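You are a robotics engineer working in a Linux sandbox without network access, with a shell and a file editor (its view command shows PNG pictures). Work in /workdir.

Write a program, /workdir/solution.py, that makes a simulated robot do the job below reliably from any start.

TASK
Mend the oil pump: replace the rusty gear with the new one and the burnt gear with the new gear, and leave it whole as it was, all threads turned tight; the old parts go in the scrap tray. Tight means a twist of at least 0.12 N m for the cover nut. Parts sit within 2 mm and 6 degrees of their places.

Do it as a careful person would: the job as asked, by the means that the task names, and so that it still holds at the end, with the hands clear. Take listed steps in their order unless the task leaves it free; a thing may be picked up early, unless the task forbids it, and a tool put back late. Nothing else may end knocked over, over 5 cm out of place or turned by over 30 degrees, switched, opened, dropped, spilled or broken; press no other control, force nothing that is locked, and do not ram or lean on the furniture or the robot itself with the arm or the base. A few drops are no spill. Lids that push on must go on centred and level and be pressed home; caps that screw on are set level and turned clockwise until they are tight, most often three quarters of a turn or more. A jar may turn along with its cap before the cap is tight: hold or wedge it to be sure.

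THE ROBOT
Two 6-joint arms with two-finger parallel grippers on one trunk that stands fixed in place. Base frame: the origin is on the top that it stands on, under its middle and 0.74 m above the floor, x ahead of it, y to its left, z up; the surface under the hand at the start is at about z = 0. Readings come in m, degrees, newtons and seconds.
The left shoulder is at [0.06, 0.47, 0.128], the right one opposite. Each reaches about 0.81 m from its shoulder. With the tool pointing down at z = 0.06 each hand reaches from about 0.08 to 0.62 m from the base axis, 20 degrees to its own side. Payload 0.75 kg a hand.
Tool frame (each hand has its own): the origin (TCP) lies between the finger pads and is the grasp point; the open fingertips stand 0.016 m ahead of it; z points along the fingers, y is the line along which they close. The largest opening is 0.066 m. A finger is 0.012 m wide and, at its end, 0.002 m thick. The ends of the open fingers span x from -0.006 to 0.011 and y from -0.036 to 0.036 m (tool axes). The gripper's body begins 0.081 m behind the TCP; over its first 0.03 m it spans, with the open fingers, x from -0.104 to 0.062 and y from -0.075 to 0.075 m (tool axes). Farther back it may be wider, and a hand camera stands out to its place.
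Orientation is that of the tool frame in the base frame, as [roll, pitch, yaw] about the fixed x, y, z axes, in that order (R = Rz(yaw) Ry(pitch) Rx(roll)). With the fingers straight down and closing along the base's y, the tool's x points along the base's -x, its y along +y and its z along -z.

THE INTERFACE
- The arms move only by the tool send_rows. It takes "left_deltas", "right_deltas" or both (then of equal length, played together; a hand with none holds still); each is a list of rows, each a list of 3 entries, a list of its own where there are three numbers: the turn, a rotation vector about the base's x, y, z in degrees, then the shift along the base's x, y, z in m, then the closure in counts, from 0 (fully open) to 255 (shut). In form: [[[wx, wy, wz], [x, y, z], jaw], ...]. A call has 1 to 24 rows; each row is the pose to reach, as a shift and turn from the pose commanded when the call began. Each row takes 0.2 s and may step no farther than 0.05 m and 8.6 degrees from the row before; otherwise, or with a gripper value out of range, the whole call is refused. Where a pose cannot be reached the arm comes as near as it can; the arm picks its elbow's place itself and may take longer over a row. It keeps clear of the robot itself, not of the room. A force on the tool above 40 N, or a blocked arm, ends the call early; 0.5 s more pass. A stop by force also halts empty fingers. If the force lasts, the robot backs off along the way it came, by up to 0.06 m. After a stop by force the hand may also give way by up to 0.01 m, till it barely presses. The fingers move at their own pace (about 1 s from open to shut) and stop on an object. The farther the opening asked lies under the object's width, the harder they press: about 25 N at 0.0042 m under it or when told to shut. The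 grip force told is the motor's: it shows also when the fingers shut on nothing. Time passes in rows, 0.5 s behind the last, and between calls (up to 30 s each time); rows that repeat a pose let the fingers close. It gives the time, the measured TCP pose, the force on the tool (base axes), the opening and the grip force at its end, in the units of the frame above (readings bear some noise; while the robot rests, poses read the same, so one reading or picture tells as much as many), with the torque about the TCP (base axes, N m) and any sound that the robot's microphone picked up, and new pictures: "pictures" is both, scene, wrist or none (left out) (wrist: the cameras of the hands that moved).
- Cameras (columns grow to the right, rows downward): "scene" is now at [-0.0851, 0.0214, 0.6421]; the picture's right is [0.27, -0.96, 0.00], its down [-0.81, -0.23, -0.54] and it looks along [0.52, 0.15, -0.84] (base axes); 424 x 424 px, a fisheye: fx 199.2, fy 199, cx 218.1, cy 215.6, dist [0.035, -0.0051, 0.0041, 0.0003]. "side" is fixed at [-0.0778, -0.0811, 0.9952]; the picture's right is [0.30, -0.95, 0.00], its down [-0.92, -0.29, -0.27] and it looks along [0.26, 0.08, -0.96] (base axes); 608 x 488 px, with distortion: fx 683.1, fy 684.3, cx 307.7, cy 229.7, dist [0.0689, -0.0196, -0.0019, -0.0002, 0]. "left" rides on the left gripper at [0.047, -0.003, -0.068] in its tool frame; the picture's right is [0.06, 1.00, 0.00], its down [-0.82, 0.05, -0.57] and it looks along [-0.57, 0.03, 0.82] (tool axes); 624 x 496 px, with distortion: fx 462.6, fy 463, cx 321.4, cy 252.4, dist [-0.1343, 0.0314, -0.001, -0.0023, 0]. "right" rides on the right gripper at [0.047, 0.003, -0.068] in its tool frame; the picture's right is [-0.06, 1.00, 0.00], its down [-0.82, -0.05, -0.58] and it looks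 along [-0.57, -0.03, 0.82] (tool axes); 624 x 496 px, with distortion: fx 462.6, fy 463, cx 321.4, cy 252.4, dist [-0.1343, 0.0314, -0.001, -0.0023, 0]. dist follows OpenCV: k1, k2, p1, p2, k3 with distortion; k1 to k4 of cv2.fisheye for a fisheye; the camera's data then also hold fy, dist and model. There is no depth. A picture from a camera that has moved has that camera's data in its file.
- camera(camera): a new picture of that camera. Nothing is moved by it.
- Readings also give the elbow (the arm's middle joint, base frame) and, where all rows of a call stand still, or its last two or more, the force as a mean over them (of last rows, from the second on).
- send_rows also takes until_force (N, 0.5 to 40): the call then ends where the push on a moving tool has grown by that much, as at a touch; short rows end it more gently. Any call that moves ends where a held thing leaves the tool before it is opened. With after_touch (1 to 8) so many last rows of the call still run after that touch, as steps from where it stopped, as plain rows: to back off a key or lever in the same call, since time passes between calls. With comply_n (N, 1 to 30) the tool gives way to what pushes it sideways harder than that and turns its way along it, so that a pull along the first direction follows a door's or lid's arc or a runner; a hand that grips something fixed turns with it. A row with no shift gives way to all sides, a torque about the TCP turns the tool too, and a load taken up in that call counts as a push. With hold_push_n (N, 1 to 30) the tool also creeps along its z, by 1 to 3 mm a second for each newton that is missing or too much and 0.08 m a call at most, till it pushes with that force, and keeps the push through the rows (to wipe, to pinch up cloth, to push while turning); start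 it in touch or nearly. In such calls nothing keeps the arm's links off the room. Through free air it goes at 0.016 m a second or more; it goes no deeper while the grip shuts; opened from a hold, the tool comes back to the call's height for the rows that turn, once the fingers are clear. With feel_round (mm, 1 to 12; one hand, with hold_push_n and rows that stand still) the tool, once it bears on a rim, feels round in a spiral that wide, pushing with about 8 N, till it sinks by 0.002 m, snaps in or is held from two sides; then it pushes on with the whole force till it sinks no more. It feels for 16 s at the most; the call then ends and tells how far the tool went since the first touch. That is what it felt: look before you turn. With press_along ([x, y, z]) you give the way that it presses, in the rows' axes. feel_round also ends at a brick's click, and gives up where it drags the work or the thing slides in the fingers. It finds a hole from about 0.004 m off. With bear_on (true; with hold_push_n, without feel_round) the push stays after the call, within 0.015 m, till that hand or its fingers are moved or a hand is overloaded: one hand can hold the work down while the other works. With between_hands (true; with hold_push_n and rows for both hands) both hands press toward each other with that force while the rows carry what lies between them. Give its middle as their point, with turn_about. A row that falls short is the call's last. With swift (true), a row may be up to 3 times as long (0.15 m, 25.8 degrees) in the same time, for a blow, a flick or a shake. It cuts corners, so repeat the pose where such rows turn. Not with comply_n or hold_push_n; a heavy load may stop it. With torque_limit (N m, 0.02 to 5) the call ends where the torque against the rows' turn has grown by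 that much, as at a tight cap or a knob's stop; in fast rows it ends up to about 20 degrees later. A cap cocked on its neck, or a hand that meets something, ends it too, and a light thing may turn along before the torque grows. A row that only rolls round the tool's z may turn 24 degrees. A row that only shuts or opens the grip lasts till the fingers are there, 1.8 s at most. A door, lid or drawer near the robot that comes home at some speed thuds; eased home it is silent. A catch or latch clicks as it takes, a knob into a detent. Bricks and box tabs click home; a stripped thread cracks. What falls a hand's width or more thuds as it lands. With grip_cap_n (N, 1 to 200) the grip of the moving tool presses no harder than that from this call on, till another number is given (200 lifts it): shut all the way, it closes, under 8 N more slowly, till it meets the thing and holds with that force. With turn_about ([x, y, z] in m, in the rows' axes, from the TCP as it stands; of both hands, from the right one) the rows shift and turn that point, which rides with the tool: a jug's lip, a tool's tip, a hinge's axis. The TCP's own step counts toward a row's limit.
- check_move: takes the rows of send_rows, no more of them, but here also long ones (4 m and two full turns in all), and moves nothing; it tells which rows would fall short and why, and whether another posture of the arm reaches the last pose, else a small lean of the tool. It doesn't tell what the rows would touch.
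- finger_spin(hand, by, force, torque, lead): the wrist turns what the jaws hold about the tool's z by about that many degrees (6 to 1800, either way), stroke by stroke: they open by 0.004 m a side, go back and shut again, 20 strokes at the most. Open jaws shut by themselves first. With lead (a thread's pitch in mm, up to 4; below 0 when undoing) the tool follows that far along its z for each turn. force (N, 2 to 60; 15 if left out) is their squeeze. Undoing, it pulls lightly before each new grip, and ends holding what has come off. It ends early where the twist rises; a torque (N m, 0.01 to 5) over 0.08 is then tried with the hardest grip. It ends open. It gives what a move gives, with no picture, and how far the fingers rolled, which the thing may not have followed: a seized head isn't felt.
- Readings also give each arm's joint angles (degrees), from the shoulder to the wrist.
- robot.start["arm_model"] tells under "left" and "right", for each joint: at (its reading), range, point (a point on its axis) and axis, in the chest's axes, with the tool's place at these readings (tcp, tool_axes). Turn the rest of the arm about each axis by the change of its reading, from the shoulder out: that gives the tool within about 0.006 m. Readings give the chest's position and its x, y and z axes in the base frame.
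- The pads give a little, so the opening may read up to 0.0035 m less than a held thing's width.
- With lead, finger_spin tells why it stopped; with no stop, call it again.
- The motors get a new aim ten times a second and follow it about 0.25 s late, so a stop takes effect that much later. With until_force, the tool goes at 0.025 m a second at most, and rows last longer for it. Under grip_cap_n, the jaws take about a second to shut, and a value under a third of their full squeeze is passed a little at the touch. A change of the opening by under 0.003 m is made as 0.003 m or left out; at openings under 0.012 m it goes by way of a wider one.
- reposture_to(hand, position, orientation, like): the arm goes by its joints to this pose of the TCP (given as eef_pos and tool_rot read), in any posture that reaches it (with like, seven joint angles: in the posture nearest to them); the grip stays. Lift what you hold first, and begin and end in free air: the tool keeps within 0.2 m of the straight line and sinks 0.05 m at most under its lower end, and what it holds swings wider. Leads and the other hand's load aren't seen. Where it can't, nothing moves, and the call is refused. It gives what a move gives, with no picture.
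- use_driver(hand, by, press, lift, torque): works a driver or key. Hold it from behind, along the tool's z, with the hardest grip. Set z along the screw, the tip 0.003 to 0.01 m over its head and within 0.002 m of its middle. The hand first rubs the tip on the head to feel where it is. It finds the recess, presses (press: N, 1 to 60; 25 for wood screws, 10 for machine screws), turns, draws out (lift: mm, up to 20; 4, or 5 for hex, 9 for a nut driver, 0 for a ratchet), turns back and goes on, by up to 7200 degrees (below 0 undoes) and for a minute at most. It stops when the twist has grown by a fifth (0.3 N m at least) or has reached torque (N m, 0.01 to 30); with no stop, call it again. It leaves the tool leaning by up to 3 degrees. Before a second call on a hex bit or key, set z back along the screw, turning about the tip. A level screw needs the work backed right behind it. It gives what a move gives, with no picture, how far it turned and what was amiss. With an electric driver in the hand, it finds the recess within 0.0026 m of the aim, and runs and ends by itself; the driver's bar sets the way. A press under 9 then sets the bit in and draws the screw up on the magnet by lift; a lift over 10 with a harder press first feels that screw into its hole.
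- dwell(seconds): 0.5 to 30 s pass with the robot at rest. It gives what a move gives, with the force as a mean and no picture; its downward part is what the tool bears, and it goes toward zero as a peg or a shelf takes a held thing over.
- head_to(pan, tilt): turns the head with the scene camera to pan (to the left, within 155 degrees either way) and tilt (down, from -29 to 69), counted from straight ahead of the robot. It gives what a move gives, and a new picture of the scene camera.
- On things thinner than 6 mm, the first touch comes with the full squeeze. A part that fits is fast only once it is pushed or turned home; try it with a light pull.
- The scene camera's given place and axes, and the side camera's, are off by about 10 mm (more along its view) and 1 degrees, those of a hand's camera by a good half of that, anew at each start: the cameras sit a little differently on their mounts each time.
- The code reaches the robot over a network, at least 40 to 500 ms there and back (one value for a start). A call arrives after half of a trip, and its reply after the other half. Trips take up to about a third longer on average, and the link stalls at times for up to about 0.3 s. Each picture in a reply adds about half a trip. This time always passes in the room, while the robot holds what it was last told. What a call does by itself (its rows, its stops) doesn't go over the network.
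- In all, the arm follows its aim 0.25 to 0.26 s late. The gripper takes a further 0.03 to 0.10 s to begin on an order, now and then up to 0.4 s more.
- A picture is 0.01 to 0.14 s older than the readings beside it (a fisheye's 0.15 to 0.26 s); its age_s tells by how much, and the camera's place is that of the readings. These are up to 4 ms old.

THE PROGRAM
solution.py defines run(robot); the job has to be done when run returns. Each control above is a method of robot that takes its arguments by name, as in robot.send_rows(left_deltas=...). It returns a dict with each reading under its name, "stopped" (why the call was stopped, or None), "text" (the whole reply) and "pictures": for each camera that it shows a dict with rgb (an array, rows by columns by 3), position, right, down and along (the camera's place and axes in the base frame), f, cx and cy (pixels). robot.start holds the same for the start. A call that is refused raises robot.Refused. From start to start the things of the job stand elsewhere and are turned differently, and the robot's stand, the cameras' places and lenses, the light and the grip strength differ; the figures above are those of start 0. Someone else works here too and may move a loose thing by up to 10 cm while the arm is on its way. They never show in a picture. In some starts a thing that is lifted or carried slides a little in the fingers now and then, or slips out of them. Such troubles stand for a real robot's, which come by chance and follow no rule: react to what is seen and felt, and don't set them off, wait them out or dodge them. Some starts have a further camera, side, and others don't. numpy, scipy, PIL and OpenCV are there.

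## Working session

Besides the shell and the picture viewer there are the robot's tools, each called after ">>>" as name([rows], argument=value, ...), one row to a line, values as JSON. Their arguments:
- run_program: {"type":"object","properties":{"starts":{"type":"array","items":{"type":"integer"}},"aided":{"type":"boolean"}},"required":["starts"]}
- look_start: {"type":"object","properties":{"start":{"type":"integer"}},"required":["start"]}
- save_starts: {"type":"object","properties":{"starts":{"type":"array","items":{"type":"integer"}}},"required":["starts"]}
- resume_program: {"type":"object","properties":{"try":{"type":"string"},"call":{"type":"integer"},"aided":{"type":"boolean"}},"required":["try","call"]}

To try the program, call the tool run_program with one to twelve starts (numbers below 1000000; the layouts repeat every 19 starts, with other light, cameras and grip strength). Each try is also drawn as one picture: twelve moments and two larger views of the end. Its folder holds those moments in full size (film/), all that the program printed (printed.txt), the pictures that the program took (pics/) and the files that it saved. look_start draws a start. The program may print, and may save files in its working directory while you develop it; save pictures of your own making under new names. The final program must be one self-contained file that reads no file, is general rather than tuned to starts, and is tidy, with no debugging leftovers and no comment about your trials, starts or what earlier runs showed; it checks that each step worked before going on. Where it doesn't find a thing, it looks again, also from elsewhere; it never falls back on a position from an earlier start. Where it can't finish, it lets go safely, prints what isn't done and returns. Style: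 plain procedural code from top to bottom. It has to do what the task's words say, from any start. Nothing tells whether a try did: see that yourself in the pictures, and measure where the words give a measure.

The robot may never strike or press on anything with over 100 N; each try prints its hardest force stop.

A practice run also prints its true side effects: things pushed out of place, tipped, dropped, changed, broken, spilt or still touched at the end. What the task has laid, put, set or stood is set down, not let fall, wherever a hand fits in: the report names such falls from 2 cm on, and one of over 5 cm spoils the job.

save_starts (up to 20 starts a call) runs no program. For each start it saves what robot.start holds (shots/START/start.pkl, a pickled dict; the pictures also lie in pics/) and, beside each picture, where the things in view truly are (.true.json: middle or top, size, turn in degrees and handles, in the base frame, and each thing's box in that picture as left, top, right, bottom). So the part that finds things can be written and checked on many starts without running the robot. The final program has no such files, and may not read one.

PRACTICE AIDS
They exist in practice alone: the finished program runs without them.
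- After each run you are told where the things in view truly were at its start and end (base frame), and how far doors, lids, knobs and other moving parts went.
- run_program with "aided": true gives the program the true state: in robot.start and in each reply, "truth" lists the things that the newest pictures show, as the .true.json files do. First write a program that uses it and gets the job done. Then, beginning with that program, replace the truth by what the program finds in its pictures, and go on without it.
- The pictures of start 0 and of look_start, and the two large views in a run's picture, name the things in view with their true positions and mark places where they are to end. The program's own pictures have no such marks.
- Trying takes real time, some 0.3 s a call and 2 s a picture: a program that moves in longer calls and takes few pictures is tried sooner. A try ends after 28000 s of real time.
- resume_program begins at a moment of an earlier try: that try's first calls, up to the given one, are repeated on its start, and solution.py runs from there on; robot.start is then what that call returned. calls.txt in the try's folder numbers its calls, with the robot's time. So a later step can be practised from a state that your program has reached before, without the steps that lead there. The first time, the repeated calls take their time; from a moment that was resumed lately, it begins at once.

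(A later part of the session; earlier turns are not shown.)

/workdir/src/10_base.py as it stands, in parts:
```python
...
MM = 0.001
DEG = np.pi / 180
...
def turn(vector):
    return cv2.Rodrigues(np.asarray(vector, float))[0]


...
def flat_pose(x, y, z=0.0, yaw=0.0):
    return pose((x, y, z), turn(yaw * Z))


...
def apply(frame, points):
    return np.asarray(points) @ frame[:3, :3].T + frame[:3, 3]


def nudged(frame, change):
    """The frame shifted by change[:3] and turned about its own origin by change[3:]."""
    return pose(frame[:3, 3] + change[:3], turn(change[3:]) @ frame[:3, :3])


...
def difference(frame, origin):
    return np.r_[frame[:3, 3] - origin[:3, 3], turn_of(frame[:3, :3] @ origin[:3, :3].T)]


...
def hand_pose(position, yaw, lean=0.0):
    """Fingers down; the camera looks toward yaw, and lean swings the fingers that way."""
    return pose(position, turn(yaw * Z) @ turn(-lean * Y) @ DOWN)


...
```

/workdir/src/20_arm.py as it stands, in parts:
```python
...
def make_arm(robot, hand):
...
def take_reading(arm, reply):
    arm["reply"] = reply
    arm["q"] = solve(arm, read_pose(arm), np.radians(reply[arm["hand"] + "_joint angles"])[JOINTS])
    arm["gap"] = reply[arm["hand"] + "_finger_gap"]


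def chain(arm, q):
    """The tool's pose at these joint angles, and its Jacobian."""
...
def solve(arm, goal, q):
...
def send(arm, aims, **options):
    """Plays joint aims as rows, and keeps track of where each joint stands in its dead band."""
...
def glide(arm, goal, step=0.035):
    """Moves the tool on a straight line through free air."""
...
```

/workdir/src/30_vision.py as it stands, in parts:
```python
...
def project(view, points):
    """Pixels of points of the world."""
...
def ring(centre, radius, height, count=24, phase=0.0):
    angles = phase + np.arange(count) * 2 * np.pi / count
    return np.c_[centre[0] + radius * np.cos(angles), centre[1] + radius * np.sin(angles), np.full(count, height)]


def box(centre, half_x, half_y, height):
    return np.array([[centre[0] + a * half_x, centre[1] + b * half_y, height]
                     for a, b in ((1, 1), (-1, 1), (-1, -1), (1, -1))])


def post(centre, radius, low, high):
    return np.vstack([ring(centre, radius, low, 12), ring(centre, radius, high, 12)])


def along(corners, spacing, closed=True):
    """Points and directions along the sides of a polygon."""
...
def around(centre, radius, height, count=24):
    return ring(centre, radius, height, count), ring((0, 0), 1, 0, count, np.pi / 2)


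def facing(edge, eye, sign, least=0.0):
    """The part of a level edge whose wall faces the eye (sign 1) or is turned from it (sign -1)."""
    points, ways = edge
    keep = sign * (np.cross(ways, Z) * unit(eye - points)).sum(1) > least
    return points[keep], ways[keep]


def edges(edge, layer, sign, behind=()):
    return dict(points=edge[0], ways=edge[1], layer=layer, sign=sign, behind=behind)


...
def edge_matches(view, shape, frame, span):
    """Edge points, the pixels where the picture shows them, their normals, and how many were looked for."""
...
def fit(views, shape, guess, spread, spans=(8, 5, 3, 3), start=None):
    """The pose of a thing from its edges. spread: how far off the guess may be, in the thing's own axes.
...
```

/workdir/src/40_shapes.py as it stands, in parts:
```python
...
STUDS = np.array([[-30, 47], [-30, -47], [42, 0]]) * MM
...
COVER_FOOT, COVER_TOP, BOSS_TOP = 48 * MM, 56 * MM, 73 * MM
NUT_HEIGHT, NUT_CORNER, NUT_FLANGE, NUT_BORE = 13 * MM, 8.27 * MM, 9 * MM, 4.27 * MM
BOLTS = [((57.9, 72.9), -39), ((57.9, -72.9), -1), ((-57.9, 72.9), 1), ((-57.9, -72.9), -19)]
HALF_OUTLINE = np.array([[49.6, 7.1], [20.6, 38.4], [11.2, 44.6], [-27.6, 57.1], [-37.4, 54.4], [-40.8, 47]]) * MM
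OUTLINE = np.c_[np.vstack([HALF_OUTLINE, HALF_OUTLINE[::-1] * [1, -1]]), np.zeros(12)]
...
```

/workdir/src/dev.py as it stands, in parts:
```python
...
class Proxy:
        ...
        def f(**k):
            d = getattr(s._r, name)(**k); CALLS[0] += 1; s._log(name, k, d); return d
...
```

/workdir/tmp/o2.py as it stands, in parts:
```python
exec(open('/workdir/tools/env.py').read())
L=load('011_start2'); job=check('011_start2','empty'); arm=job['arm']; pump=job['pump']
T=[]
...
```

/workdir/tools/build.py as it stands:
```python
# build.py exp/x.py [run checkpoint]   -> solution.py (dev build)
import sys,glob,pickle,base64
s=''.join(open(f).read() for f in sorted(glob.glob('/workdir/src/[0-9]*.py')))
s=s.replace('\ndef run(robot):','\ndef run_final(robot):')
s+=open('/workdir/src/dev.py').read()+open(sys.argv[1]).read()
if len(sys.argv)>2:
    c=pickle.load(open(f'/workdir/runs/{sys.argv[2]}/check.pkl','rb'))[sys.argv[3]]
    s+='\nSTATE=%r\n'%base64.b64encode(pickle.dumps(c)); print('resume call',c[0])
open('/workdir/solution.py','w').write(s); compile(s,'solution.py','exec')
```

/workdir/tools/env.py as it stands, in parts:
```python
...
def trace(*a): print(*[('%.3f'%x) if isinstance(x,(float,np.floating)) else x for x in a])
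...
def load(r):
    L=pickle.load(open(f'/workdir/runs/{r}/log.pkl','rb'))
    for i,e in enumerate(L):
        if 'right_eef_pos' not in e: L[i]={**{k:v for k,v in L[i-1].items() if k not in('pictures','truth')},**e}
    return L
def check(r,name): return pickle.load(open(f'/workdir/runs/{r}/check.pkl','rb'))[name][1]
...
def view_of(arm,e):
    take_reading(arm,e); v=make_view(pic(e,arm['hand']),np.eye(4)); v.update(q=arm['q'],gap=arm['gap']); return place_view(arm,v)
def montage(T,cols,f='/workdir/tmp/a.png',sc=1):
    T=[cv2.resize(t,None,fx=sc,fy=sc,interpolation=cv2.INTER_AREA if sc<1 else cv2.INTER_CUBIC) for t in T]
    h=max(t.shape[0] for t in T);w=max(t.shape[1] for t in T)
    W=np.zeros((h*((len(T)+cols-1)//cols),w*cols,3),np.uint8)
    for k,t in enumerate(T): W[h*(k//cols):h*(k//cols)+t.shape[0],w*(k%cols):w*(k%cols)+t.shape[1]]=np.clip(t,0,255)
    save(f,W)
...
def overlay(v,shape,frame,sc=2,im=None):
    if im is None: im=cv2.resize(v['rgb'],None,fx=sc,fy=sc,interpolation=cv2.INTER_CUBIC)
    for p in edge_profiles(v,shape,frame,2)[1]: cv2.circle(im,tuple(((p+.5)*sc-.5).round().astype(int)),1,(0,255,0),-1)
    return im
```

View /workdir/tmp/a.png

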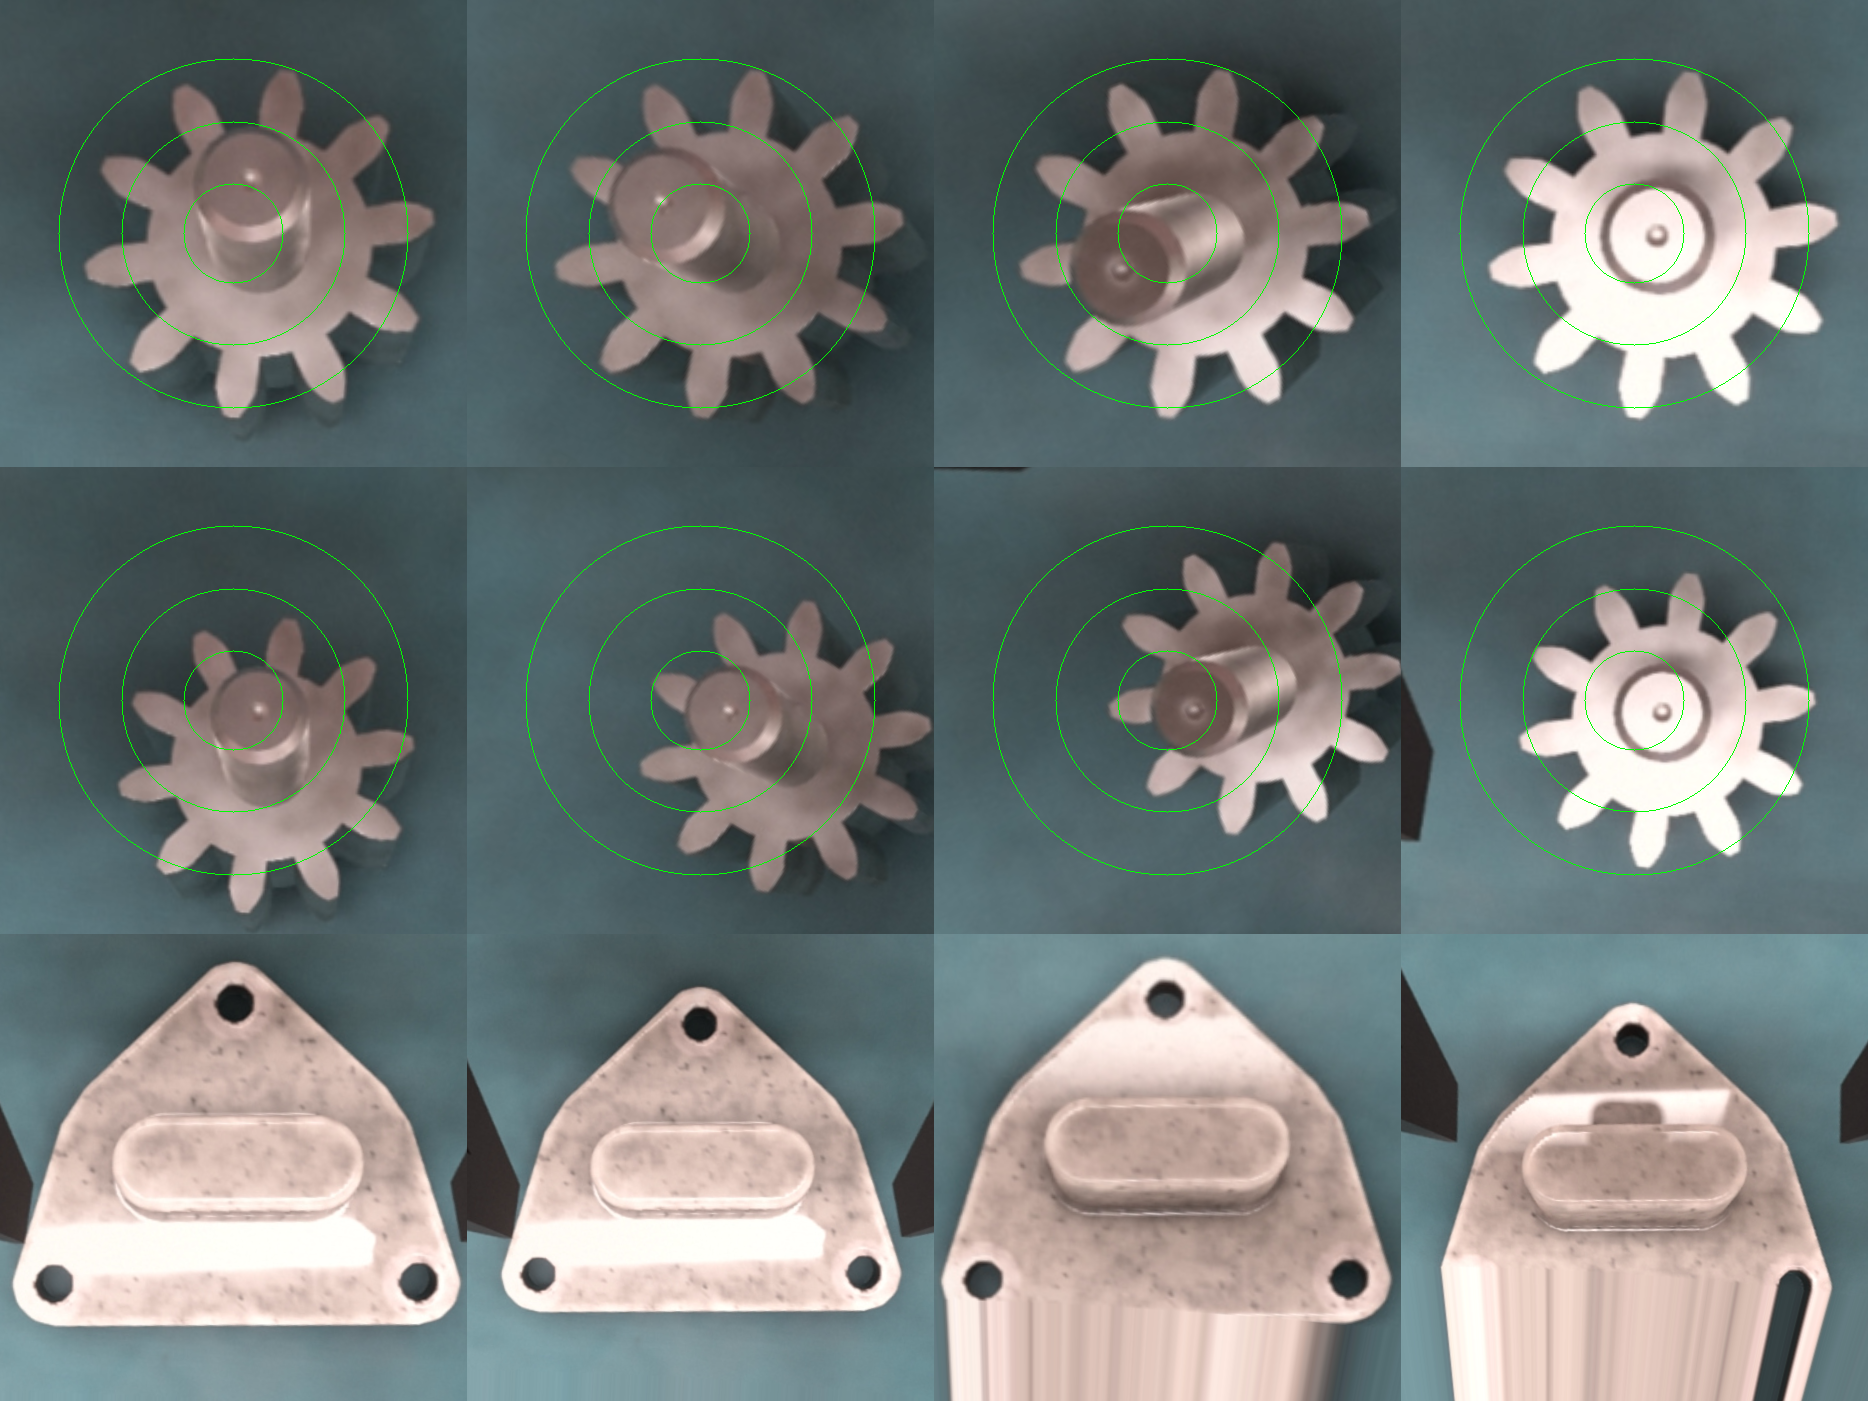

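```bash
cd /workdir && cat >> src/40_shapes.py <<'EOF'
def cover_shape(eye):
    """The cover alone, with its frame in the middle of its underside."""
    top = (COVER_TOP - COVER_FOOT) * Z
    behind = [np.vstack([box((0, 0), 12 * MM, 30 * MM, z - COVER_FOOT) for z in (COVER_TOP, BOSS_TOP)])]
    holes = [edges(around(stud, COVER_HOLE, top[2], 20), "red", -1, behind) for stud in STUDS]
    return holes + [edges(facing(along(OUTLINE + top, 3 * MM), eye, -1, 0.1), "red", 1, behind),
                    edges(facing(along(OUTLINE, 3 * MM), eye, 1, 0.1), "red", 1, behind)]


def nut_shape(eye):
    """A nut, with its frame under its flange and x toward a corner."""
    corners = ring((0, 0), NUT_CORNER, NUT_HEIGHT, 6)
    return [edges(around((0, 0), NUT_BORE, NUT_HEIGHT, 20), "red", -1),
            edges(facing(along(corners, 1.3 * MM), eye, -1, 0.03), "warm", 1),
            edges(facing(along(corners, 1.3 * MM), eye, 1, 0.03), "red", 0),
            edges(facing(around((0, 0), NUT_FLANGE, 0, 36), eye, 1, 0.1), "warm", 1)]


def gear_outline(height):
    flank = np.array([[13.3, -2.15], [16.0, -2.42], [18.2, -2.15], [20.9, -0.85]]) * MM
    tooth = np.c_[np.vstack([flank, flank[::-1] * [1, -1]]), np.full(8, height)]
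    return np.vstack([tooth @ turn(k * TOOTH * Z).T for k in range(10)])


def gear_shape(eye, layer="warm", sign=1):
    """A gear, with its frame under the short end of its shaft and x along a tooth."""
    if eye[2] > (GEAR_UNDER + GEAR_FACE) / 2:
        face, end, flip = GEAR_FACE, GEAR_TOP, 1
    else:
        face, end, flip = GEAR_UNDER, 0.0, -1
    points, ways = along(gear_outline(face), 1.3 * MM)
    rim = around((0, 0), SHAFT - 1 * MM, end, 20)
    return [edges((points, flip * ways), layer, sign, [post((0, 0), SHAFT - 0.5 * MM, face, end)]), edges(rim, "grey", 0)]


EOF
python - <<'EOF'
s=open('/workdir/src/40_shapes.py').read()
s=s.replace('''BOLTS = [''','''COVER_HOLE, STUD_TOP = 4.8 * MM, 65 * MM
GEAR_UNDER, GEAR_FACE, GEAR_TOP, GEAR_TIP, SHAFT, TOOTH = 12 * MM, 32 * MM, 52 * MM, 21 * MM, 6 * MM, 36 * DEG
BOLTS = [''')
open('/workdir/src/40_shapes.py','w').write(s)
EOF
cat > tmp/o3.py <<'EOF'
exec(open('/workdir/tools/env.py').read())
L=load('011_start2'); job=check('011_start2','empty'); arm=job['arm']; pump=job['pump']
T=[]; S=[1e3,1e3,1e3,57,57,57]
def crop(v,shape,fr,c,r=110,sc=3):
    im=overlay(v,shape,fr,sc); u=(project(v,apply(fr,c))*sc).astype(int); im=np.pad(im,((r*sc,)*2,(r*sc,)*2,(0,0))); return im[u[1]:u[1]+2*r*sc,u[0]:u[0]+2*r*sc]
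g=flat_pose(0.3745,-0.2073,0,-9*DEG)
R=[]
for i in (99,101,103,105,107,109):
    v=view_of(arm,L[i]); f=fit([v],gear_shape,g,[.003]*3+[.1]*3); print(i,difference(f['pose'],g)*S,f['share'],f['count'])
    if i in(101,105,109): T.append(crop(v,gear_shape,f['pose'],[0,0,.032]))
    p,px,n,_=edge_matches(v,gear_shape,f['pose'],3); m=((px-project(v,apply(f['pose'],p)))*n).sum(1)*np.linalg.norm(v['pose'][:3,3]-apply(f['pose'],[0,0,.03]))/v['f']*1e3
    R.append(np.c_[np.hypot(p[:,0],p[:,1])*1e3,m])
R=np.vstack(R)
for r in np.unique(R[:,0].round(1)): print(r,np.median(R[R[:,0].round(1)==r,1]).round(2),end=' | ')
print()
g=flat_pose(0.14,-0.26,0,0)
for i in (111,113,115,117,121):
    v=view_of(arm,L[i]); f=fit([v],cover_shape,g,[.003]*3+[.1]*3); print(i,difference(f['pose'],g)*S,f['share'],f['count'])
    if i in(115,121): T.append(cv2.resize(overlay(v,cover_shape,f['pose'],2),(830,660))[:,85:745])
g=flat_pose(0.1594,-0.1393,0,0)
for i in (123,125,127,129,133):
    v=view_of(arm,L[i]); f=fit([v],nut_shape,g,[.002,.002,.0003,.005,.005,.2]); print(i,difference(f['pose'],g)*S,f['share'],f['count'])
    if i in(125,127,129,133): T.append(crop(v,nut_shape,f['pose'],[0,0,.007],47,7))
montage(T,3)
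EOF
python tmp/o3.py
```

```text
99 [ 0.22 -0.16  7.79  0.09 -3.73 -0.36] 0.7133757961783439 112
101 [-0.62  0.75  4.65  1.36 -1.08  0.02] 0.6753246753246753 104
103 [ 0.23 -1.44  4.23  0.17 -1.74 -0.48] 0.697986577181208 104
105 [ 0.97 -2.18  5.28 -0.57  0.05 -0.25] 0.6375838926174496 95
107 [-0.73 -2.41  3.24 -0.08 -1.   -0.84] 0.6304347826086957 58
109 [ 0.72 -0.74  5.64 -0.89 -1.58 -0.35] 0.63125 101
5.0 -0.0 | 13.3 0.02 | 13.4 0.03 | 14.2 0.49 | 15.4 0.4 | 17.3 0.31 | 19.0 0.1 | 20.2 -0.06 | 20.9 -0.41 | 
111 [ 0.94  0.5   1.41  0.31 -0.01  0.23] 0.8387096774193549 104
113 [ 0.55  0.2   0.58 -0.74 -0.19  0.17] 0.8617021276595744 81
115 [ 0.3   0.17  0.57  0.21 -0.45  0.3 ] 0.8817204301075269 82
117 [ 0.39  0.43  0.44  0.09 -0.17  0.34] 0.8362068965517241 97
121 [ 0.38 -0.46  0.47 -0.46 -0.82  0.3 ] 0.8417721518987342 133
123 [ 0.03 -0.3   0.03  0.01  0.05  0.87] 0.7258064516129032 45
125 [ 0.15 -0.04  0.06  0.02  0.05 -0.6 ] 0.8833333333333333 53
127 [ 0.09  0.04  0.04 -0.06  0.02 -0.46] 0.9016393442622951 55
129 [-0.09  0.36  0.05 -0.06 -0.06  0.49] 0.819672131147541 50
133 [ 0.15 -0.61  0.01  0.   -0.    2.01] 0.5526315789473685 21
```

View /workdir/tmp/a.png

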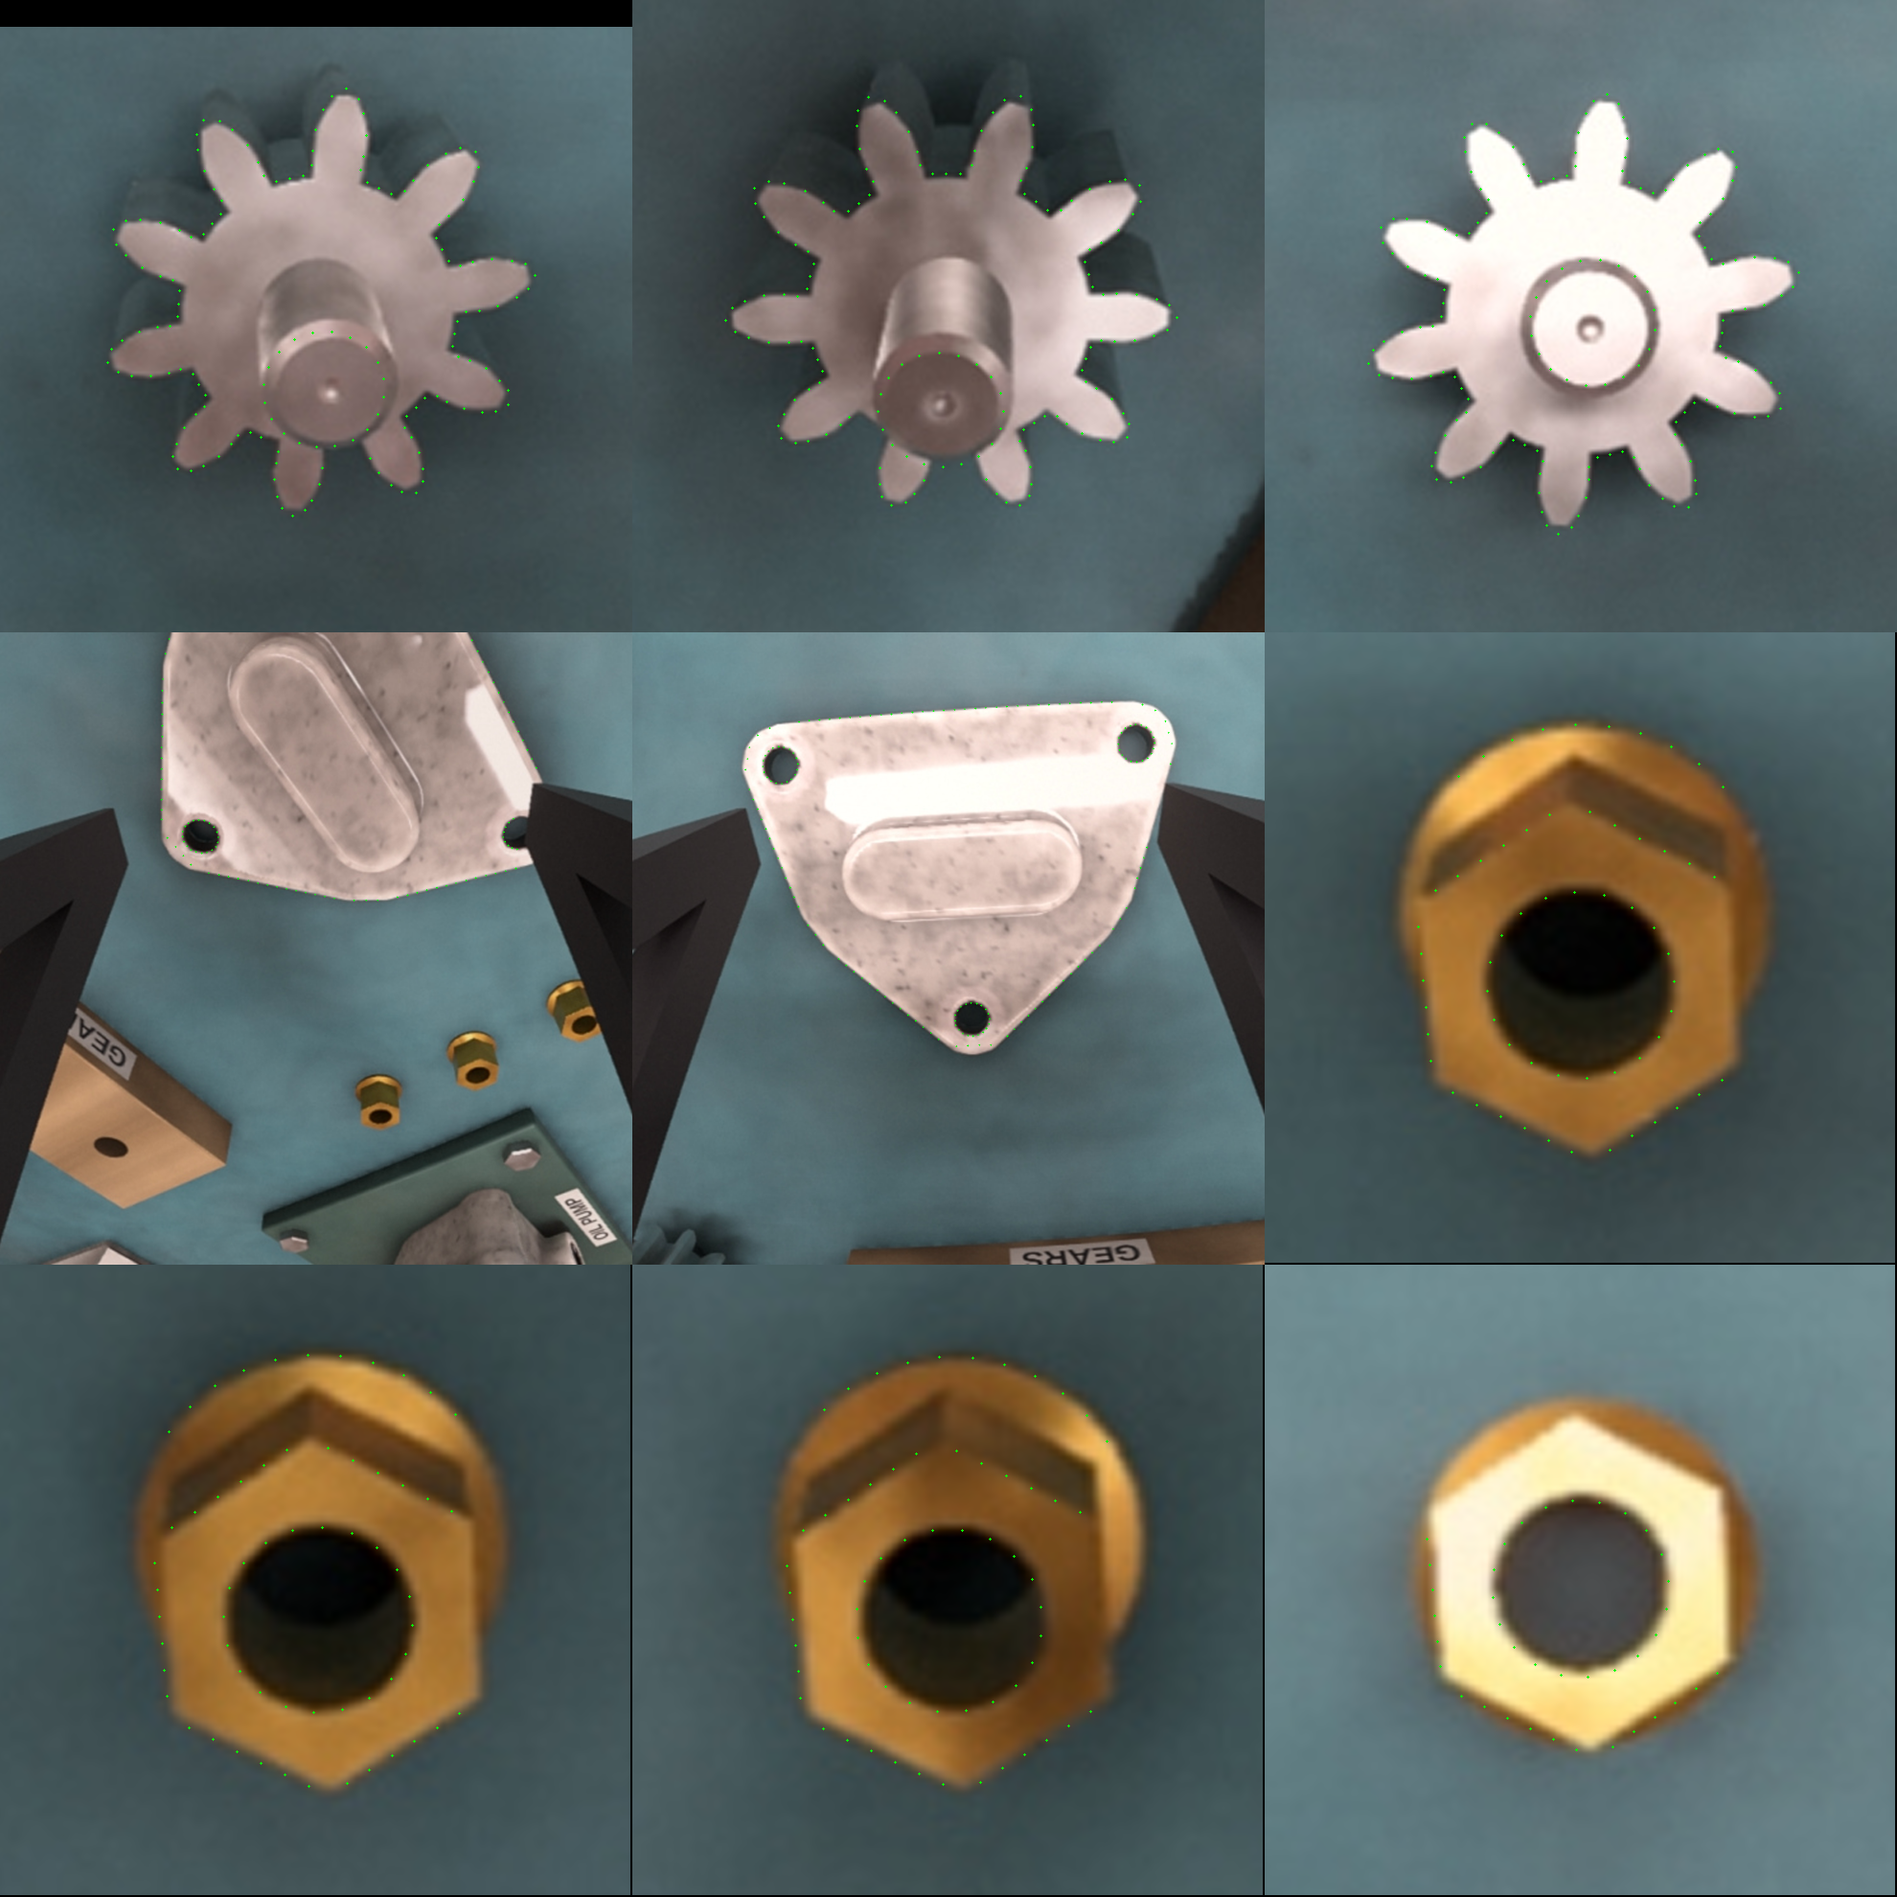

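```bash
cd /workdir && cat > exp/e5.py <<'EOF'
def main(robot):
    arm=make_arm(robot,'right'); left=make_arm(robot,'left')
    glide(left,hand_pose((0.3,0.42,0.3),0)); take_reading(arm,left['reply'])
    glide(arm,hand_pose((0.22,-0.03,0.2),0)); glide(arm,hand_pose((0.22,-0.03,0.12),0))
    out={}
    rng=np.random.default_rng(0)
    for j in (0,2,3,4):
        base=arm['aim'].copy(); E=np.eye(6)[j]*DEG
        for form in (1,2):
            for d in (0.5,1.0,2.0):
                res={1:[],-1:[]}
                for n in range(12):
                    s=(1,-1)[n%2]; dd=s*d*rng.uniform(0.9,1.1)*(0.5 if j==0 else 1)
                    if form==1: send(arm,[base+dd*E]*2+[base])
                    else: send(arm,[base+dd*E]); send(arm,[base])
                    res[s].append((base-arm['q'])[j]/DEG)
                out[j,form,d]=res
                trace(j,form,d,'from above %.2f +- %.2f  from below %.2f +- %.2f'%(np.mean(res[1]),np.std(res[1]),np.mean(res[-1]),np.std(res[-1])))
        # slow ramp
        r=[]
        for n in range(30):
            q0=arm['q'][j]; send(arm,[arm['aim']+E*(0.05 if j==0 else 0.1)]); r.append((arm['q'][j]-q0)/DEG)
        trace('ramp',j,np.array(r))
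        send(arm,[base])
EOF
python tools/build.py exp/e5.py
```

```text
(no output)
```

>>> run_program(starts=[2,5,7], aided=true)

```text
start 2: the program ran to its end; ended at 504 s after 559 calls; force stops 0; side effects: none; picture: runs/012_start2/film.png
truly, at the start (base frame, m): new gear middle [0.267, -0.372, 0.026], turned -173.0 degrees; new gear middle [0.379, -0.22, 0.026], turned -47.0 degrees; pump cover middle [0.236, -0.02, 0.061], turned -90.0 degrees; cover nut middle [0.2, 0.027, 0.063], turned -90.0 degrees; cover nut middle [0.2, -0.067, 0.063], turned -90.0 degrees; cover nut middle [0.272, -0.02, 0.063], turned -90.0 degrees; scrap tray top [0.193, 0.185, 0.004], turned -69.0 degrees; leaflet middle [0.483, 0.081, 0.133], turned -91.0 degrees; scrap tray middle [0.193, 0.185, 0.014], turned -69.0 degrees; gear rack middle [0.295, -0.24, 0.01], turned -90.0 degrees; spanner middle [0.5, -0.42, 0.004], turned -30.0 degrees
truly, at the end (base frame, m): new gear middle [0.267, -0.372, 0.026], turned -173.0 degrees; new gear middle [0.379, -0.22, 0.026], turned -47.0 degrees; pump cover middle [0.236, -0.02, 0.061], turned -90.0 degrees; cover nut middle [0.2, 0.027, 0.063], turned -90.0 degrees; cover nut middle [0.2, -0.067, 0.063], turned -90.0 degrees; cover nut middle [0.272, -0.02, 0.063], turned -90.0 degrees; scrap tray top [0.193, 0.185, 0.004], turned -69.0 degrees; scrap tray middle [0.193, 0.185, 0.014], turned -69.0 degrees; gear rack middle [0.295, -0.24, 0.01], turned -90.0 degrees; leaflet middle [0.483, 0.081, 0.133], turned -91.0 degrees
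[15|15] 0 1 0.500 from above 0.06 +- 0.04  from below 0.24 +- 0.06
[27|27] 0 1 1.000 from above 0.02 +- 0.06  from below 0.30 +- 0.09
[39|39] 0 1 2.000 from above 0.12 +- 0.03  from below 0.29 +- 0.13
[63|63] 0 2 0.500 from above -0.04 +- 0.06  from below 0.14 +- 0.05
[87|87] 0 2 1.000 from above 0.04 +- 0.02  from below 0.36 +- 0.02
[111|111] 0 2 2.000 from above 0.03 +- 0.09  from below 0.18 +- 0.13
[141|141] ramp 0 [ 0.   -0.02  0.01  0.05  0.07  0.01  0.07  0.    0.02 -0.    0.07  0.04  0.06  0.02  0.07  0.    0.07  0.    0.02  0.03  0.07 -0.01  0.06  0.09  0.04  0.01  0.03  0.04  0.24  0.08]
[154|154] 2 1 0.500 from above -0.28 +- 0.14  from below -0.02 +- 0.09
[166|166] 2 1 1.000 from above -0.54 +- 0.13  from below 0.12 +- 0.19
[178|178] 2 1 2.000 from above -0.49 +- 0.11  from below 0.14 +- 0.12
[202|202] 2 2 0.500 from above -0.29 +- 0.15  from below 0.02 +- 0.22
[226|226] 2 2 1.000 from above -0.45 +- 0.12  from below 0.18 +- 0.21
[250|250] 2 2 2.000 from above -0.63 +- 0.16  from below 0.20 +- 0.17
[280|280] ramp 2 [ 0.46  0.05 -0.02  0.01  0.03  0.2  -0.01  0.    0.1   0.36 -0.03  0.02  0.38  0.02  0.    0.    0.15 -0.01  0.21  0.19  0.06  0.14 -0.02 -0.01  0.43 -0.    0.01  0.18  0.08  0.1 ]
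[293|293] 3 1 0.500 from above -0.20 +- 0.05  from below 0.07 +- 0.07
[305|305] 3 1 1.000 from above -0.28 +- 0.12  from below 0.08 +- 0.16
[317|317] 3 1 2.000 from above -0.39 +- 0.08  from below 0.15 +- 0.04
[341|341] 3 2 0.500 from above -0.27 +- 0.07  from below 0.18 +- 0.09
[365|365] 3 2 1.000 from above -0.28 +- 0.09  from below 0.13 +- 0.09
[389|389] 3 2 2.000 from above -0.40 +- 0.05  from below 0.18 +- 0.07
[419|419] ramp 3 [ 0.    0.    0.65  0.    0.    0.1  -0.    0.    0.    0.65  0.04  0.    0.    0.    0.13  0.    0.    0.    0.54 -0.   -0.    0.17  0.    0.    0.    0.    0.65  0.    0.    0.  ]
[432|432] 4 1 0.500 from above -0.38 +- 0.13  from below -0.09 +- 0.09
[444|444] 4 1 1.000 from above -0.58 +- 0.13  from below 0.09 +- 0.18
[456|456] 4 1 2.000 from above -0.66 +- 0.11  from below 0.19 +- 0.14
[480|480] 4 2 0.500 from above -0.46 +- 0.12  from below -0.21 +- 0.19
[504|504] 4 2 1.000 from above -0.54 +- 0.11  from below 0.01 +- 0.21
[528|528] 4 2 2.000 from above -0.62 +- 0.16  from below 0.27 +- 0.15
[558|558] ramp 4 [ 0.01  0.13 -0.04  0.02 -0.01 -0.    0.76 -0.1  -0.   -0.    0.    0.12  0.68  0.03  0.    0.02  0.    0.   -0.03 -0.01  0.52  0.02  0.12  0.02  0.    0.   -0.    0.72  0.03  0.02]

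start 5: the program ran to its end; ended at 556 s after 559 calls; force stops 0; side effects: none; picture: runs/012_start5/film.png
truly, at the start (base frame, m): new gear middle [0.149, -0.127, 0.026], turned 156.0 degrees; new gear middle [0.472, -0.271, 0.026], turned 108.0 degrees; pump cover middle [0.236, -0.07, 0.061], turned -90.0 degrees; cover nut middle [0.2, -0.023, 0.063], turned -90.0 degrees; cover nut middle [0.2, -0.117, 0.063], turned -90.0 degrees; cover nut middle [0.272, -0.07, 0.063], turned -90.0 degrees; scrap tray top [0.176, 0.165, 0.004], turned -115.0 degrees; leaflet middle [0.472, -0.001, 0.133], turned -84.0 degrees; gear rack middle [0.295, -0.29, 0.01], turned -90.0 degrees; scrap tray middle [0.176, 0.165, 0.014], turned -115.0 degrees; spanner middle [0.5, -0.47, 0.004], turned -30.0 degrees
truly, at the end (base frame, m): new gear middle [0.149, -0.127, 0.026], turned 156.0 degrees; new gear middle [0.472, -0.271, 0.026], turned 108.0 degrees; pump cover middle [0.236, -0.07, 0.061], turned -90.0 degrees; cover nut middle [0.2, -0.023, 0.063], turned -90.0 degrees; cover nut middle [0.2, -0.117, 0.063], turned -90.0 degrees; cover nut middle [0.272, -0.07, 0.063], turned -90.0 degrees; scrap tray top [0.176, 0.165, 0.004], turned -115.0 degrees; scrap tray middle [0.176, 0.165, 0.014], turned -115.0 degrees; leaflet middle [0.472, -0.001, 0.133], turned -84.0 degrees; gear rack middle [0.295, -0.29, 0.01], turned -90.0 degrees
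[15|15] 0 1 0.500 from above 0.08 +- 0.08  from below 0.28 +- 0.03
[27|27] 0 1 1.000 from above 0.07 +- 0.07  from below 0.47 +- 0.04
[39|39] 0 1 2.000 from above 0.06 +- 0.07  from below 0.27 +- 0.09
[63|63] 0 2 0.500 from above 0.11 +- 0.02  from below 0.34 +- 0.04
[87|87] 0 2 1.000 from above 0.02 +- 0.05  from below 0.37 +- 0.09
[111|111] 0 2 2.000 from above 0.10 +- 0.09  from below 0.33 +- 0.06
[141|141] ramp 0 [ 0.   -0.    0.13  0.15  0.    0.08 -0.01  0.16  0.01  0.04  0.15  0.01 -0.    0.05  0.03  0.01 -0.    0.03  0.04  0.    0.03  0.08  0.1   0.07  0.08  0.06  0.04  0.06  0.03  0.03]
[154|154] 2 1 0.500 from above -0.73 +- 0.11  from below -0.55 +- 0.10
[166|166] 2 1 1.000 from above -0.84 +- 0.19  from below 0.01 +- 0.18
[178|178] 2 1 2.000 from above -0.90 +- 0.28  from below -0.19 +- 0.22
[202|202] 2 2 0.500 from above -0.82 +- 0.07  from below -0.50 +- 0.14
[226|226] 2 2 1.000 from above -0.84 +- 0.29  from below -0.09 +- 0.17
[250|250] 2 2 2.000 from above -0.84 +- 0.24  from below -0.12 +- 0.17
[280|280] ramp 2 [ 0.21  0.23  0.22  0.11 -0.    0.03  0.07  0.21  0.01  0.08  0.14  0.25  0.11 -0.1   0.04  0.05  0.03  0.11  0.26  0.3   0.12 -0.07 -0.05  0.09  0.29  0.25  0.1   0.01  0.    0.  ]
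[293|293] 3 1 0.500 from above -0.43 +- 0.15  from below -0.00 +- 0.11
[305|305] 3 1 1.000 from above -0.47 +- 0.16  from below 0.15 +- 0.11
[317|317] 3 1 2.000 from above -0.48 +- 0.11  from below 0.09 +- 0.14
[341|341] 3 2 0.500 from above -0.42 +- 0.17  from below -0.12 +- 0.14
[365|365] 3 2 1.000 from above -0.51 +- 0.09  from below 0.11 +- 0.05
[389|389] 3 2 2.000 from above -0.58 +- 0.08  from below 0.09 +- 0.02
[419|419] ramp 3 [ 0.    0.49 -0.    0.    0.    0.    0.    0.52  0.    0.06 -0.07  0.    0.55 -0.06  0.    0.16 -0.   -0.   -0.    0.42  0.03  0.    0.    0.16 -0.    0.49  0.   -0.    0.    0.  ]
[432|432] 4 1 0.500 from above -0.33 +- 0.20  from below 0.05 +- 0.13
[444|444] 4 1 1.000 from above -0.34 +- 0.11  from below 0.22 +- 0.21
[456|456] 4 1 2.000 from above -0.26 +- 0.16  from below 0.25 +- 0.15
[480|480] 4 2 0.500 from above -0.15 +- 0.28  from below 0.12 +- 0.17
[504|504] 4 2 1.000 from above -0.09 +- 0.22  from below 0.39 +- 0.21
[528|528] 4 2 2.000 from above -0.34 +- 0.15  from below 0.33 +- 0.29
[558|558] ramp 4 [ 0.36  0.12 -0.01  0.45  0.02  0.03  0.    0.    0.03  0.11  0.03  0.02  0.59 -0.02  0.   -0.04  0.11  0.38  0.03  0.03  0.   -0.    0.55  0.02  0.    0.01  0.02  0.32  0.03  0.02]

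start 7: the program ran to its end; ended at 673 s after 559 calls; force stops 0; side effects: none; picture: runs/012_start7/film.png
truly, at the start (base frame, m): new gear middle [0.169, -0.224, 0.026], turned -173.0 degrees; new gear middle [0.529, -0.205, 0.026], turned 162.0 degrees; pump cover middle [0.286, -0.02, 0.061], turned -90.0 degrees; cover nut middle [0.25, 0.027, 0.063], turned -90.0 degrees; cover nut middle [0.25, -0.067, 0.063], turned -90.0 degrees; cover nut middle [0.322, -0.02, 0.063], turned -90.0 degrees; scrap tray top [0.259, 0.198, 0.004], turned -55.0 degrees; leaflet middle [0.538, 0.065, 0.133], turned -79.0 degrees; scrap tray middle [0.259, 0.198, 0.014], turned -55.0 degrees; gear rack middle [0.345, -0.24, 0.01], turned -90.0 degrees
truly, at the end (base frame, m): new gear middle [0.169, -0.224, 0.026], turned -173.0 degrees; new gear middle [0.529, -0.205, 0.026], turned 162.0 degrees; pump cover middle [0.286, -0.02, 0.061], turned -90.0 degrees; cover nut middle [0.25, 0.027, 0.063], turned -90.0 degrees; cover nut middle [0.25, -0.067, 0.063], turned -90.0 degrees; cover nut middle [0.322, -0.02, 0.063], turned -90.0 degrees; scrap tray top [0.259, 0.198, 0.004], turned -55.0 degrees; scrap tray middle [0.259, 0.198, 0.014], turned -55.0 degrees; gear rack middle [0.345, -0.24, 0.01], turned -90.0 degrees; leaflet middle [0.538, 0.065, 0.133], turned -79.0 degrees
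[15|15] 0 1 0.500 from above 0.04 +- 0.05  from below 0.17 +- 0.06
[27|27] 0 1 1.000 from above -0.07 +- 0.13  from below 0.26 +- 0.04
[39|39] 0 1 2.000 from above 0.02 +- 0.09  from below 0.17 +- 0.06
[63|63] 0 2 0.500 from above -0.03 +- 0.04  from below 0.20 +- 0.08
[87|87] 0 2 1.000 from above -0.07 +- 0.02  from below 0.27 +- 0.08
[111|111] 0 2 2.000 from above -0.02 +- 0.18  from below 0.27 +- 0.09
[141|141] ramp 0 [ 0.    0.06  0.17  0.07 -0.06  0.06  0.15  0.03  0.2   0.05  0.02  0.   -0.    0.17 -0.    0.06  0.05  0.02  0.    0.08  0.    0.11  0.01  0.01  0.13 -0.03  0.01  0.15  0.03  0.  ]
[154|154] 2 1 0.500 from above -0.58 +- 0.20  from below -0.40 +- 0.06
[166|166] 2 1 1.000 from above -0.81 +- 0.23  from below -0.03 +- 0.25
[178|178] 2 1 2.000 from above -0.84 +- 0.29  from below -0.17 +- 0.32
[202|202] 2 2 0.500 from above -0.68 +- 0.11  from below -0.48 +- 0.20
[226|226] 2 2 1.000 from above -0.85 +- 0.39  from below -0.14 +- 0.16
[250|250] 2 2 2.000 from above -0.79 +- 0.29  from below -0.16 +- 0.54
[280|280] ramp 2 [ 0.03  0.07  0.23 -0.03  0.01  0.32  0.07  0.04 -0.15  0.04  0.04  0.08  0.32  0.25 -0.04  0.   -0.06  0.24  0.15 -0.09  0.    0.51  0.16  0.07  0.21  0.08  0.06  0.4   0.08 -0.11]
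[293|293] 3 1 0.500 from above -0.31 +- 0.10  from below 0.18 +- 0.10
[305|305] 3 1 1.000 from above -0.31 +- 0.13  from below 0.15 +- 0.11
[317|317] 3 1 2.000 from above -0.42 +- 0.13  from below 0.25 +- 0.10
[341|341] 3 2 0.500 from above -0.14 +- 0.10  from below 0.18 +- 0.10
[365|365] 3 2 1.000 from above -0.35 +- 0.09  from below 0.12 +- 0.08
[389|389] 3 2 2.000 from above -0.32 +- 0.14  from below 0.11 +- 0.15
[419|419] ramp 3 [ 0.25 -0.    0.    0.68 -0.   -0.   -0.   -0.   -0.    0.    0.29 -0.    0.4  -0.03  0.29  0.   -0.    0.16  0.06  0.    0.   -0.    0.65 -0.    0.03  0.    0.    0.    0.65  0.  ]
[432|432] 4 1 0.500 from above -0.26 +- 0.22  from below 0.15 +- 0.12
[444|444] 4 1 1.000 from above -0.22 +- 0.19  from below 0.38 +- 0.17
[456|456] 4 1 2.000 from above -0.29 +- 0.12  from below 0.31 +- 0.15
[480|480] 4 2 0.500 from above -0.25 +- 0.17  from below 0.14 +- 0.13
[504|504] 4 2 1.000 from above -0.25 +- 0.18  from below 0.43 +- 0.13
[528|528] 4 2 2.000 from above -0.22 +- 0.19  from below 0.31 +- 0.19
[558|558] ramp 4 [ 0.02  0.    0.01  0.6  -0.28 -0.05 -0.03  0.31  0.14  0.01  0.02 -0.02  0.47  0.03  0.    0.    0.05  0.48  0.03  0.    0.   -0.07 -0.03  0.56  0.03  0.02  0.    0.    0.55  0.03]
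```

```bash
cd /workdir
cat > tmp/j2.py <<'EOF'
exec(open('/workdir/tools/env.py').read())
class R: pass
for run in ('012_start2','012_start5','012_start7','008_start2'):
    L=load(run); r=R(); r.start=L[0]; arm=make_arm(r,'right'); cmd=chain(arm,arm['aim'])[0]; D=[]
    print(run,L[0]['right_eef_pos'],L[0]['right_tool_rot'])
    for e in L[1:]:
        if e['tag']=='finger_spin': break
        if e['tag']!='send_rows' or 'right_deltas' not in e['args']: continue
        rr=e['args']['right_deltas'][-1]; cmd=nudged(cmd,np.r_[rr[1],np.radians(rr[0])]); take_reading(arm,e)
        a=solve(arm,cmd,arm['q']); J=chain(arm,arm['q'])[1]
        D.append(np.r_[(a-arm['q'])/DEG,J.T@np.r_[e['right_ft_force'],e['right_moment']]])
    D=np.array(D)[(30 if '008' in run else 4):]
    for j in range(6):
        p=np.polyfit(D[:,6+j],D[:,j],1); print(j,'deg/Nm %.3f  offset %.2f  resid %.3f  lag range %.2f %.2f'%(p[0],p[1],np.std(D[:,j]-np.polyval(p,D[:,6+j])),*np.percentile(D[:,j],[2,98])),'tau',np.percentile(D[:,6+j],[2,98]))
EOF
python tmp/j2.py
```

```text
012_start2 [0.2777, -0.2194, 0.3232] [-179.4, -0.4, -179.9]
0 deg/Nm 0.003  offset 0.06  resid 0.139  lag range -0.10 0.42 tau [-0.6   0.54]
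1 deg/Nm -0.025  offset -1.45  resid 0.093  lag range -1.67 -1.31 tau [-0.85  1.03]
2 deg/Nm -0.066  offset 0.01  resid 0.227  lag range -0.61 0.42 tau [-1.69  1.8 ]
3 deg/Nm -0.165  offset -0.10  resid 0.160  lag range -0.45 0.29 tau [-0.27  0.22]
4 deg/Nm -0.220  offset -0.24  resid 0.211  lag range -0.69 0.33 tau [-0.89  0.93]
5 deg/Nm -0.407  offset 0.20  resid 0.138  lag range -0.08 0.45 tau [-0.05  0.04]
012_start5 [0.3214, -0.2675, 0.3027] [-179.4, -0.7, -179.8]
0 deg/Nm -0.020  offset 0.11  resid 0.137  lag range -0.09 0.46 tau [-0.56  0.52]
1 deg/Nm 0.015  offset -1.26  resid 0.082  lag range -1.46 -1.16 tau [-0.91  1.06]
2 deg/Nm -0.102  offset -0.29  resid 0.241  lag range -0.91 0.26 tau [-1.67  1.97]
3 deg/Nm -0.326  offset -0.22  resid 0.176  lag range -0.59 0.22 tau [-0.25  0.24]
4 deg/Nm -0.204  offset -0.03  resid 0.206  lag range -0.51 0.45 tau [-0.93  1.08]
5 deg/Nm -0.191  offset 0.07  resid 0.169  lag range -0.27 0.40 tau [-0.04  0.05]
012_start7 [0.299, -0.1884, 0.2841] [-179.3, -0.5, -179.9]
0 deg/Nm -0.056  offset 0.01  resid 0.147  lag range -0.21 0.32 tau [-0.45  0.51]
1 deg/Nm 0.007  offset -1.20  resid 0.086  lag range -1.38 -1.07 tau [-0.89  0.93]
2 deg/Nm -0.076  offset -0.39  resid 0.244  lag range -1.03 0.17 tau [-1.66  1.7 ]
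3 deg/Nm -0.066  offset -0.03  resid 0.175  lag range -0.42 0.33 tau [-0.23  0.24]
4 deg/Nm -0.170  offset 0.01  resid 0.189  lag range -0.45 0.45 tau [-0.9   0.96]
5 deg/Nm -0.437  offset 0.09  resid 0.198  lag range -0.31 0.45 tau [-0.05  0.04]
008_start2 [0.2777, -0.2194, 0.3232] [-179.4, -0.4, -179.9]
0 deg/Nm -0.113  offset 0.13  resid 0.096  lag range -0.06 0.30 tau [-0.49  0.57]
1 deg/Nm -0.458  offset -1.85  resid 0.510  lag range -2.81 -1.15 tau [-1.11  1.4 ]
2 deg/Nm -0.097  offset 0.46  resid 0.273  lag range -0.19 0.98 tau [-2.17  2.14]
3 deg/Nm 0.111  offset -0.16  resid 0.127  lag range -0.38 0.08 tau [-0.24  0.18]
4 deg/Nm 0.015  offset -0.58  resid 0.278  lag range -1.06 -0.08 tau [-1.64  1.27]
5 deg/Nm -0.715  offset 0.19  resid 0.203  lag range -0.22 0.55 tau [-0.05  0.04]
```

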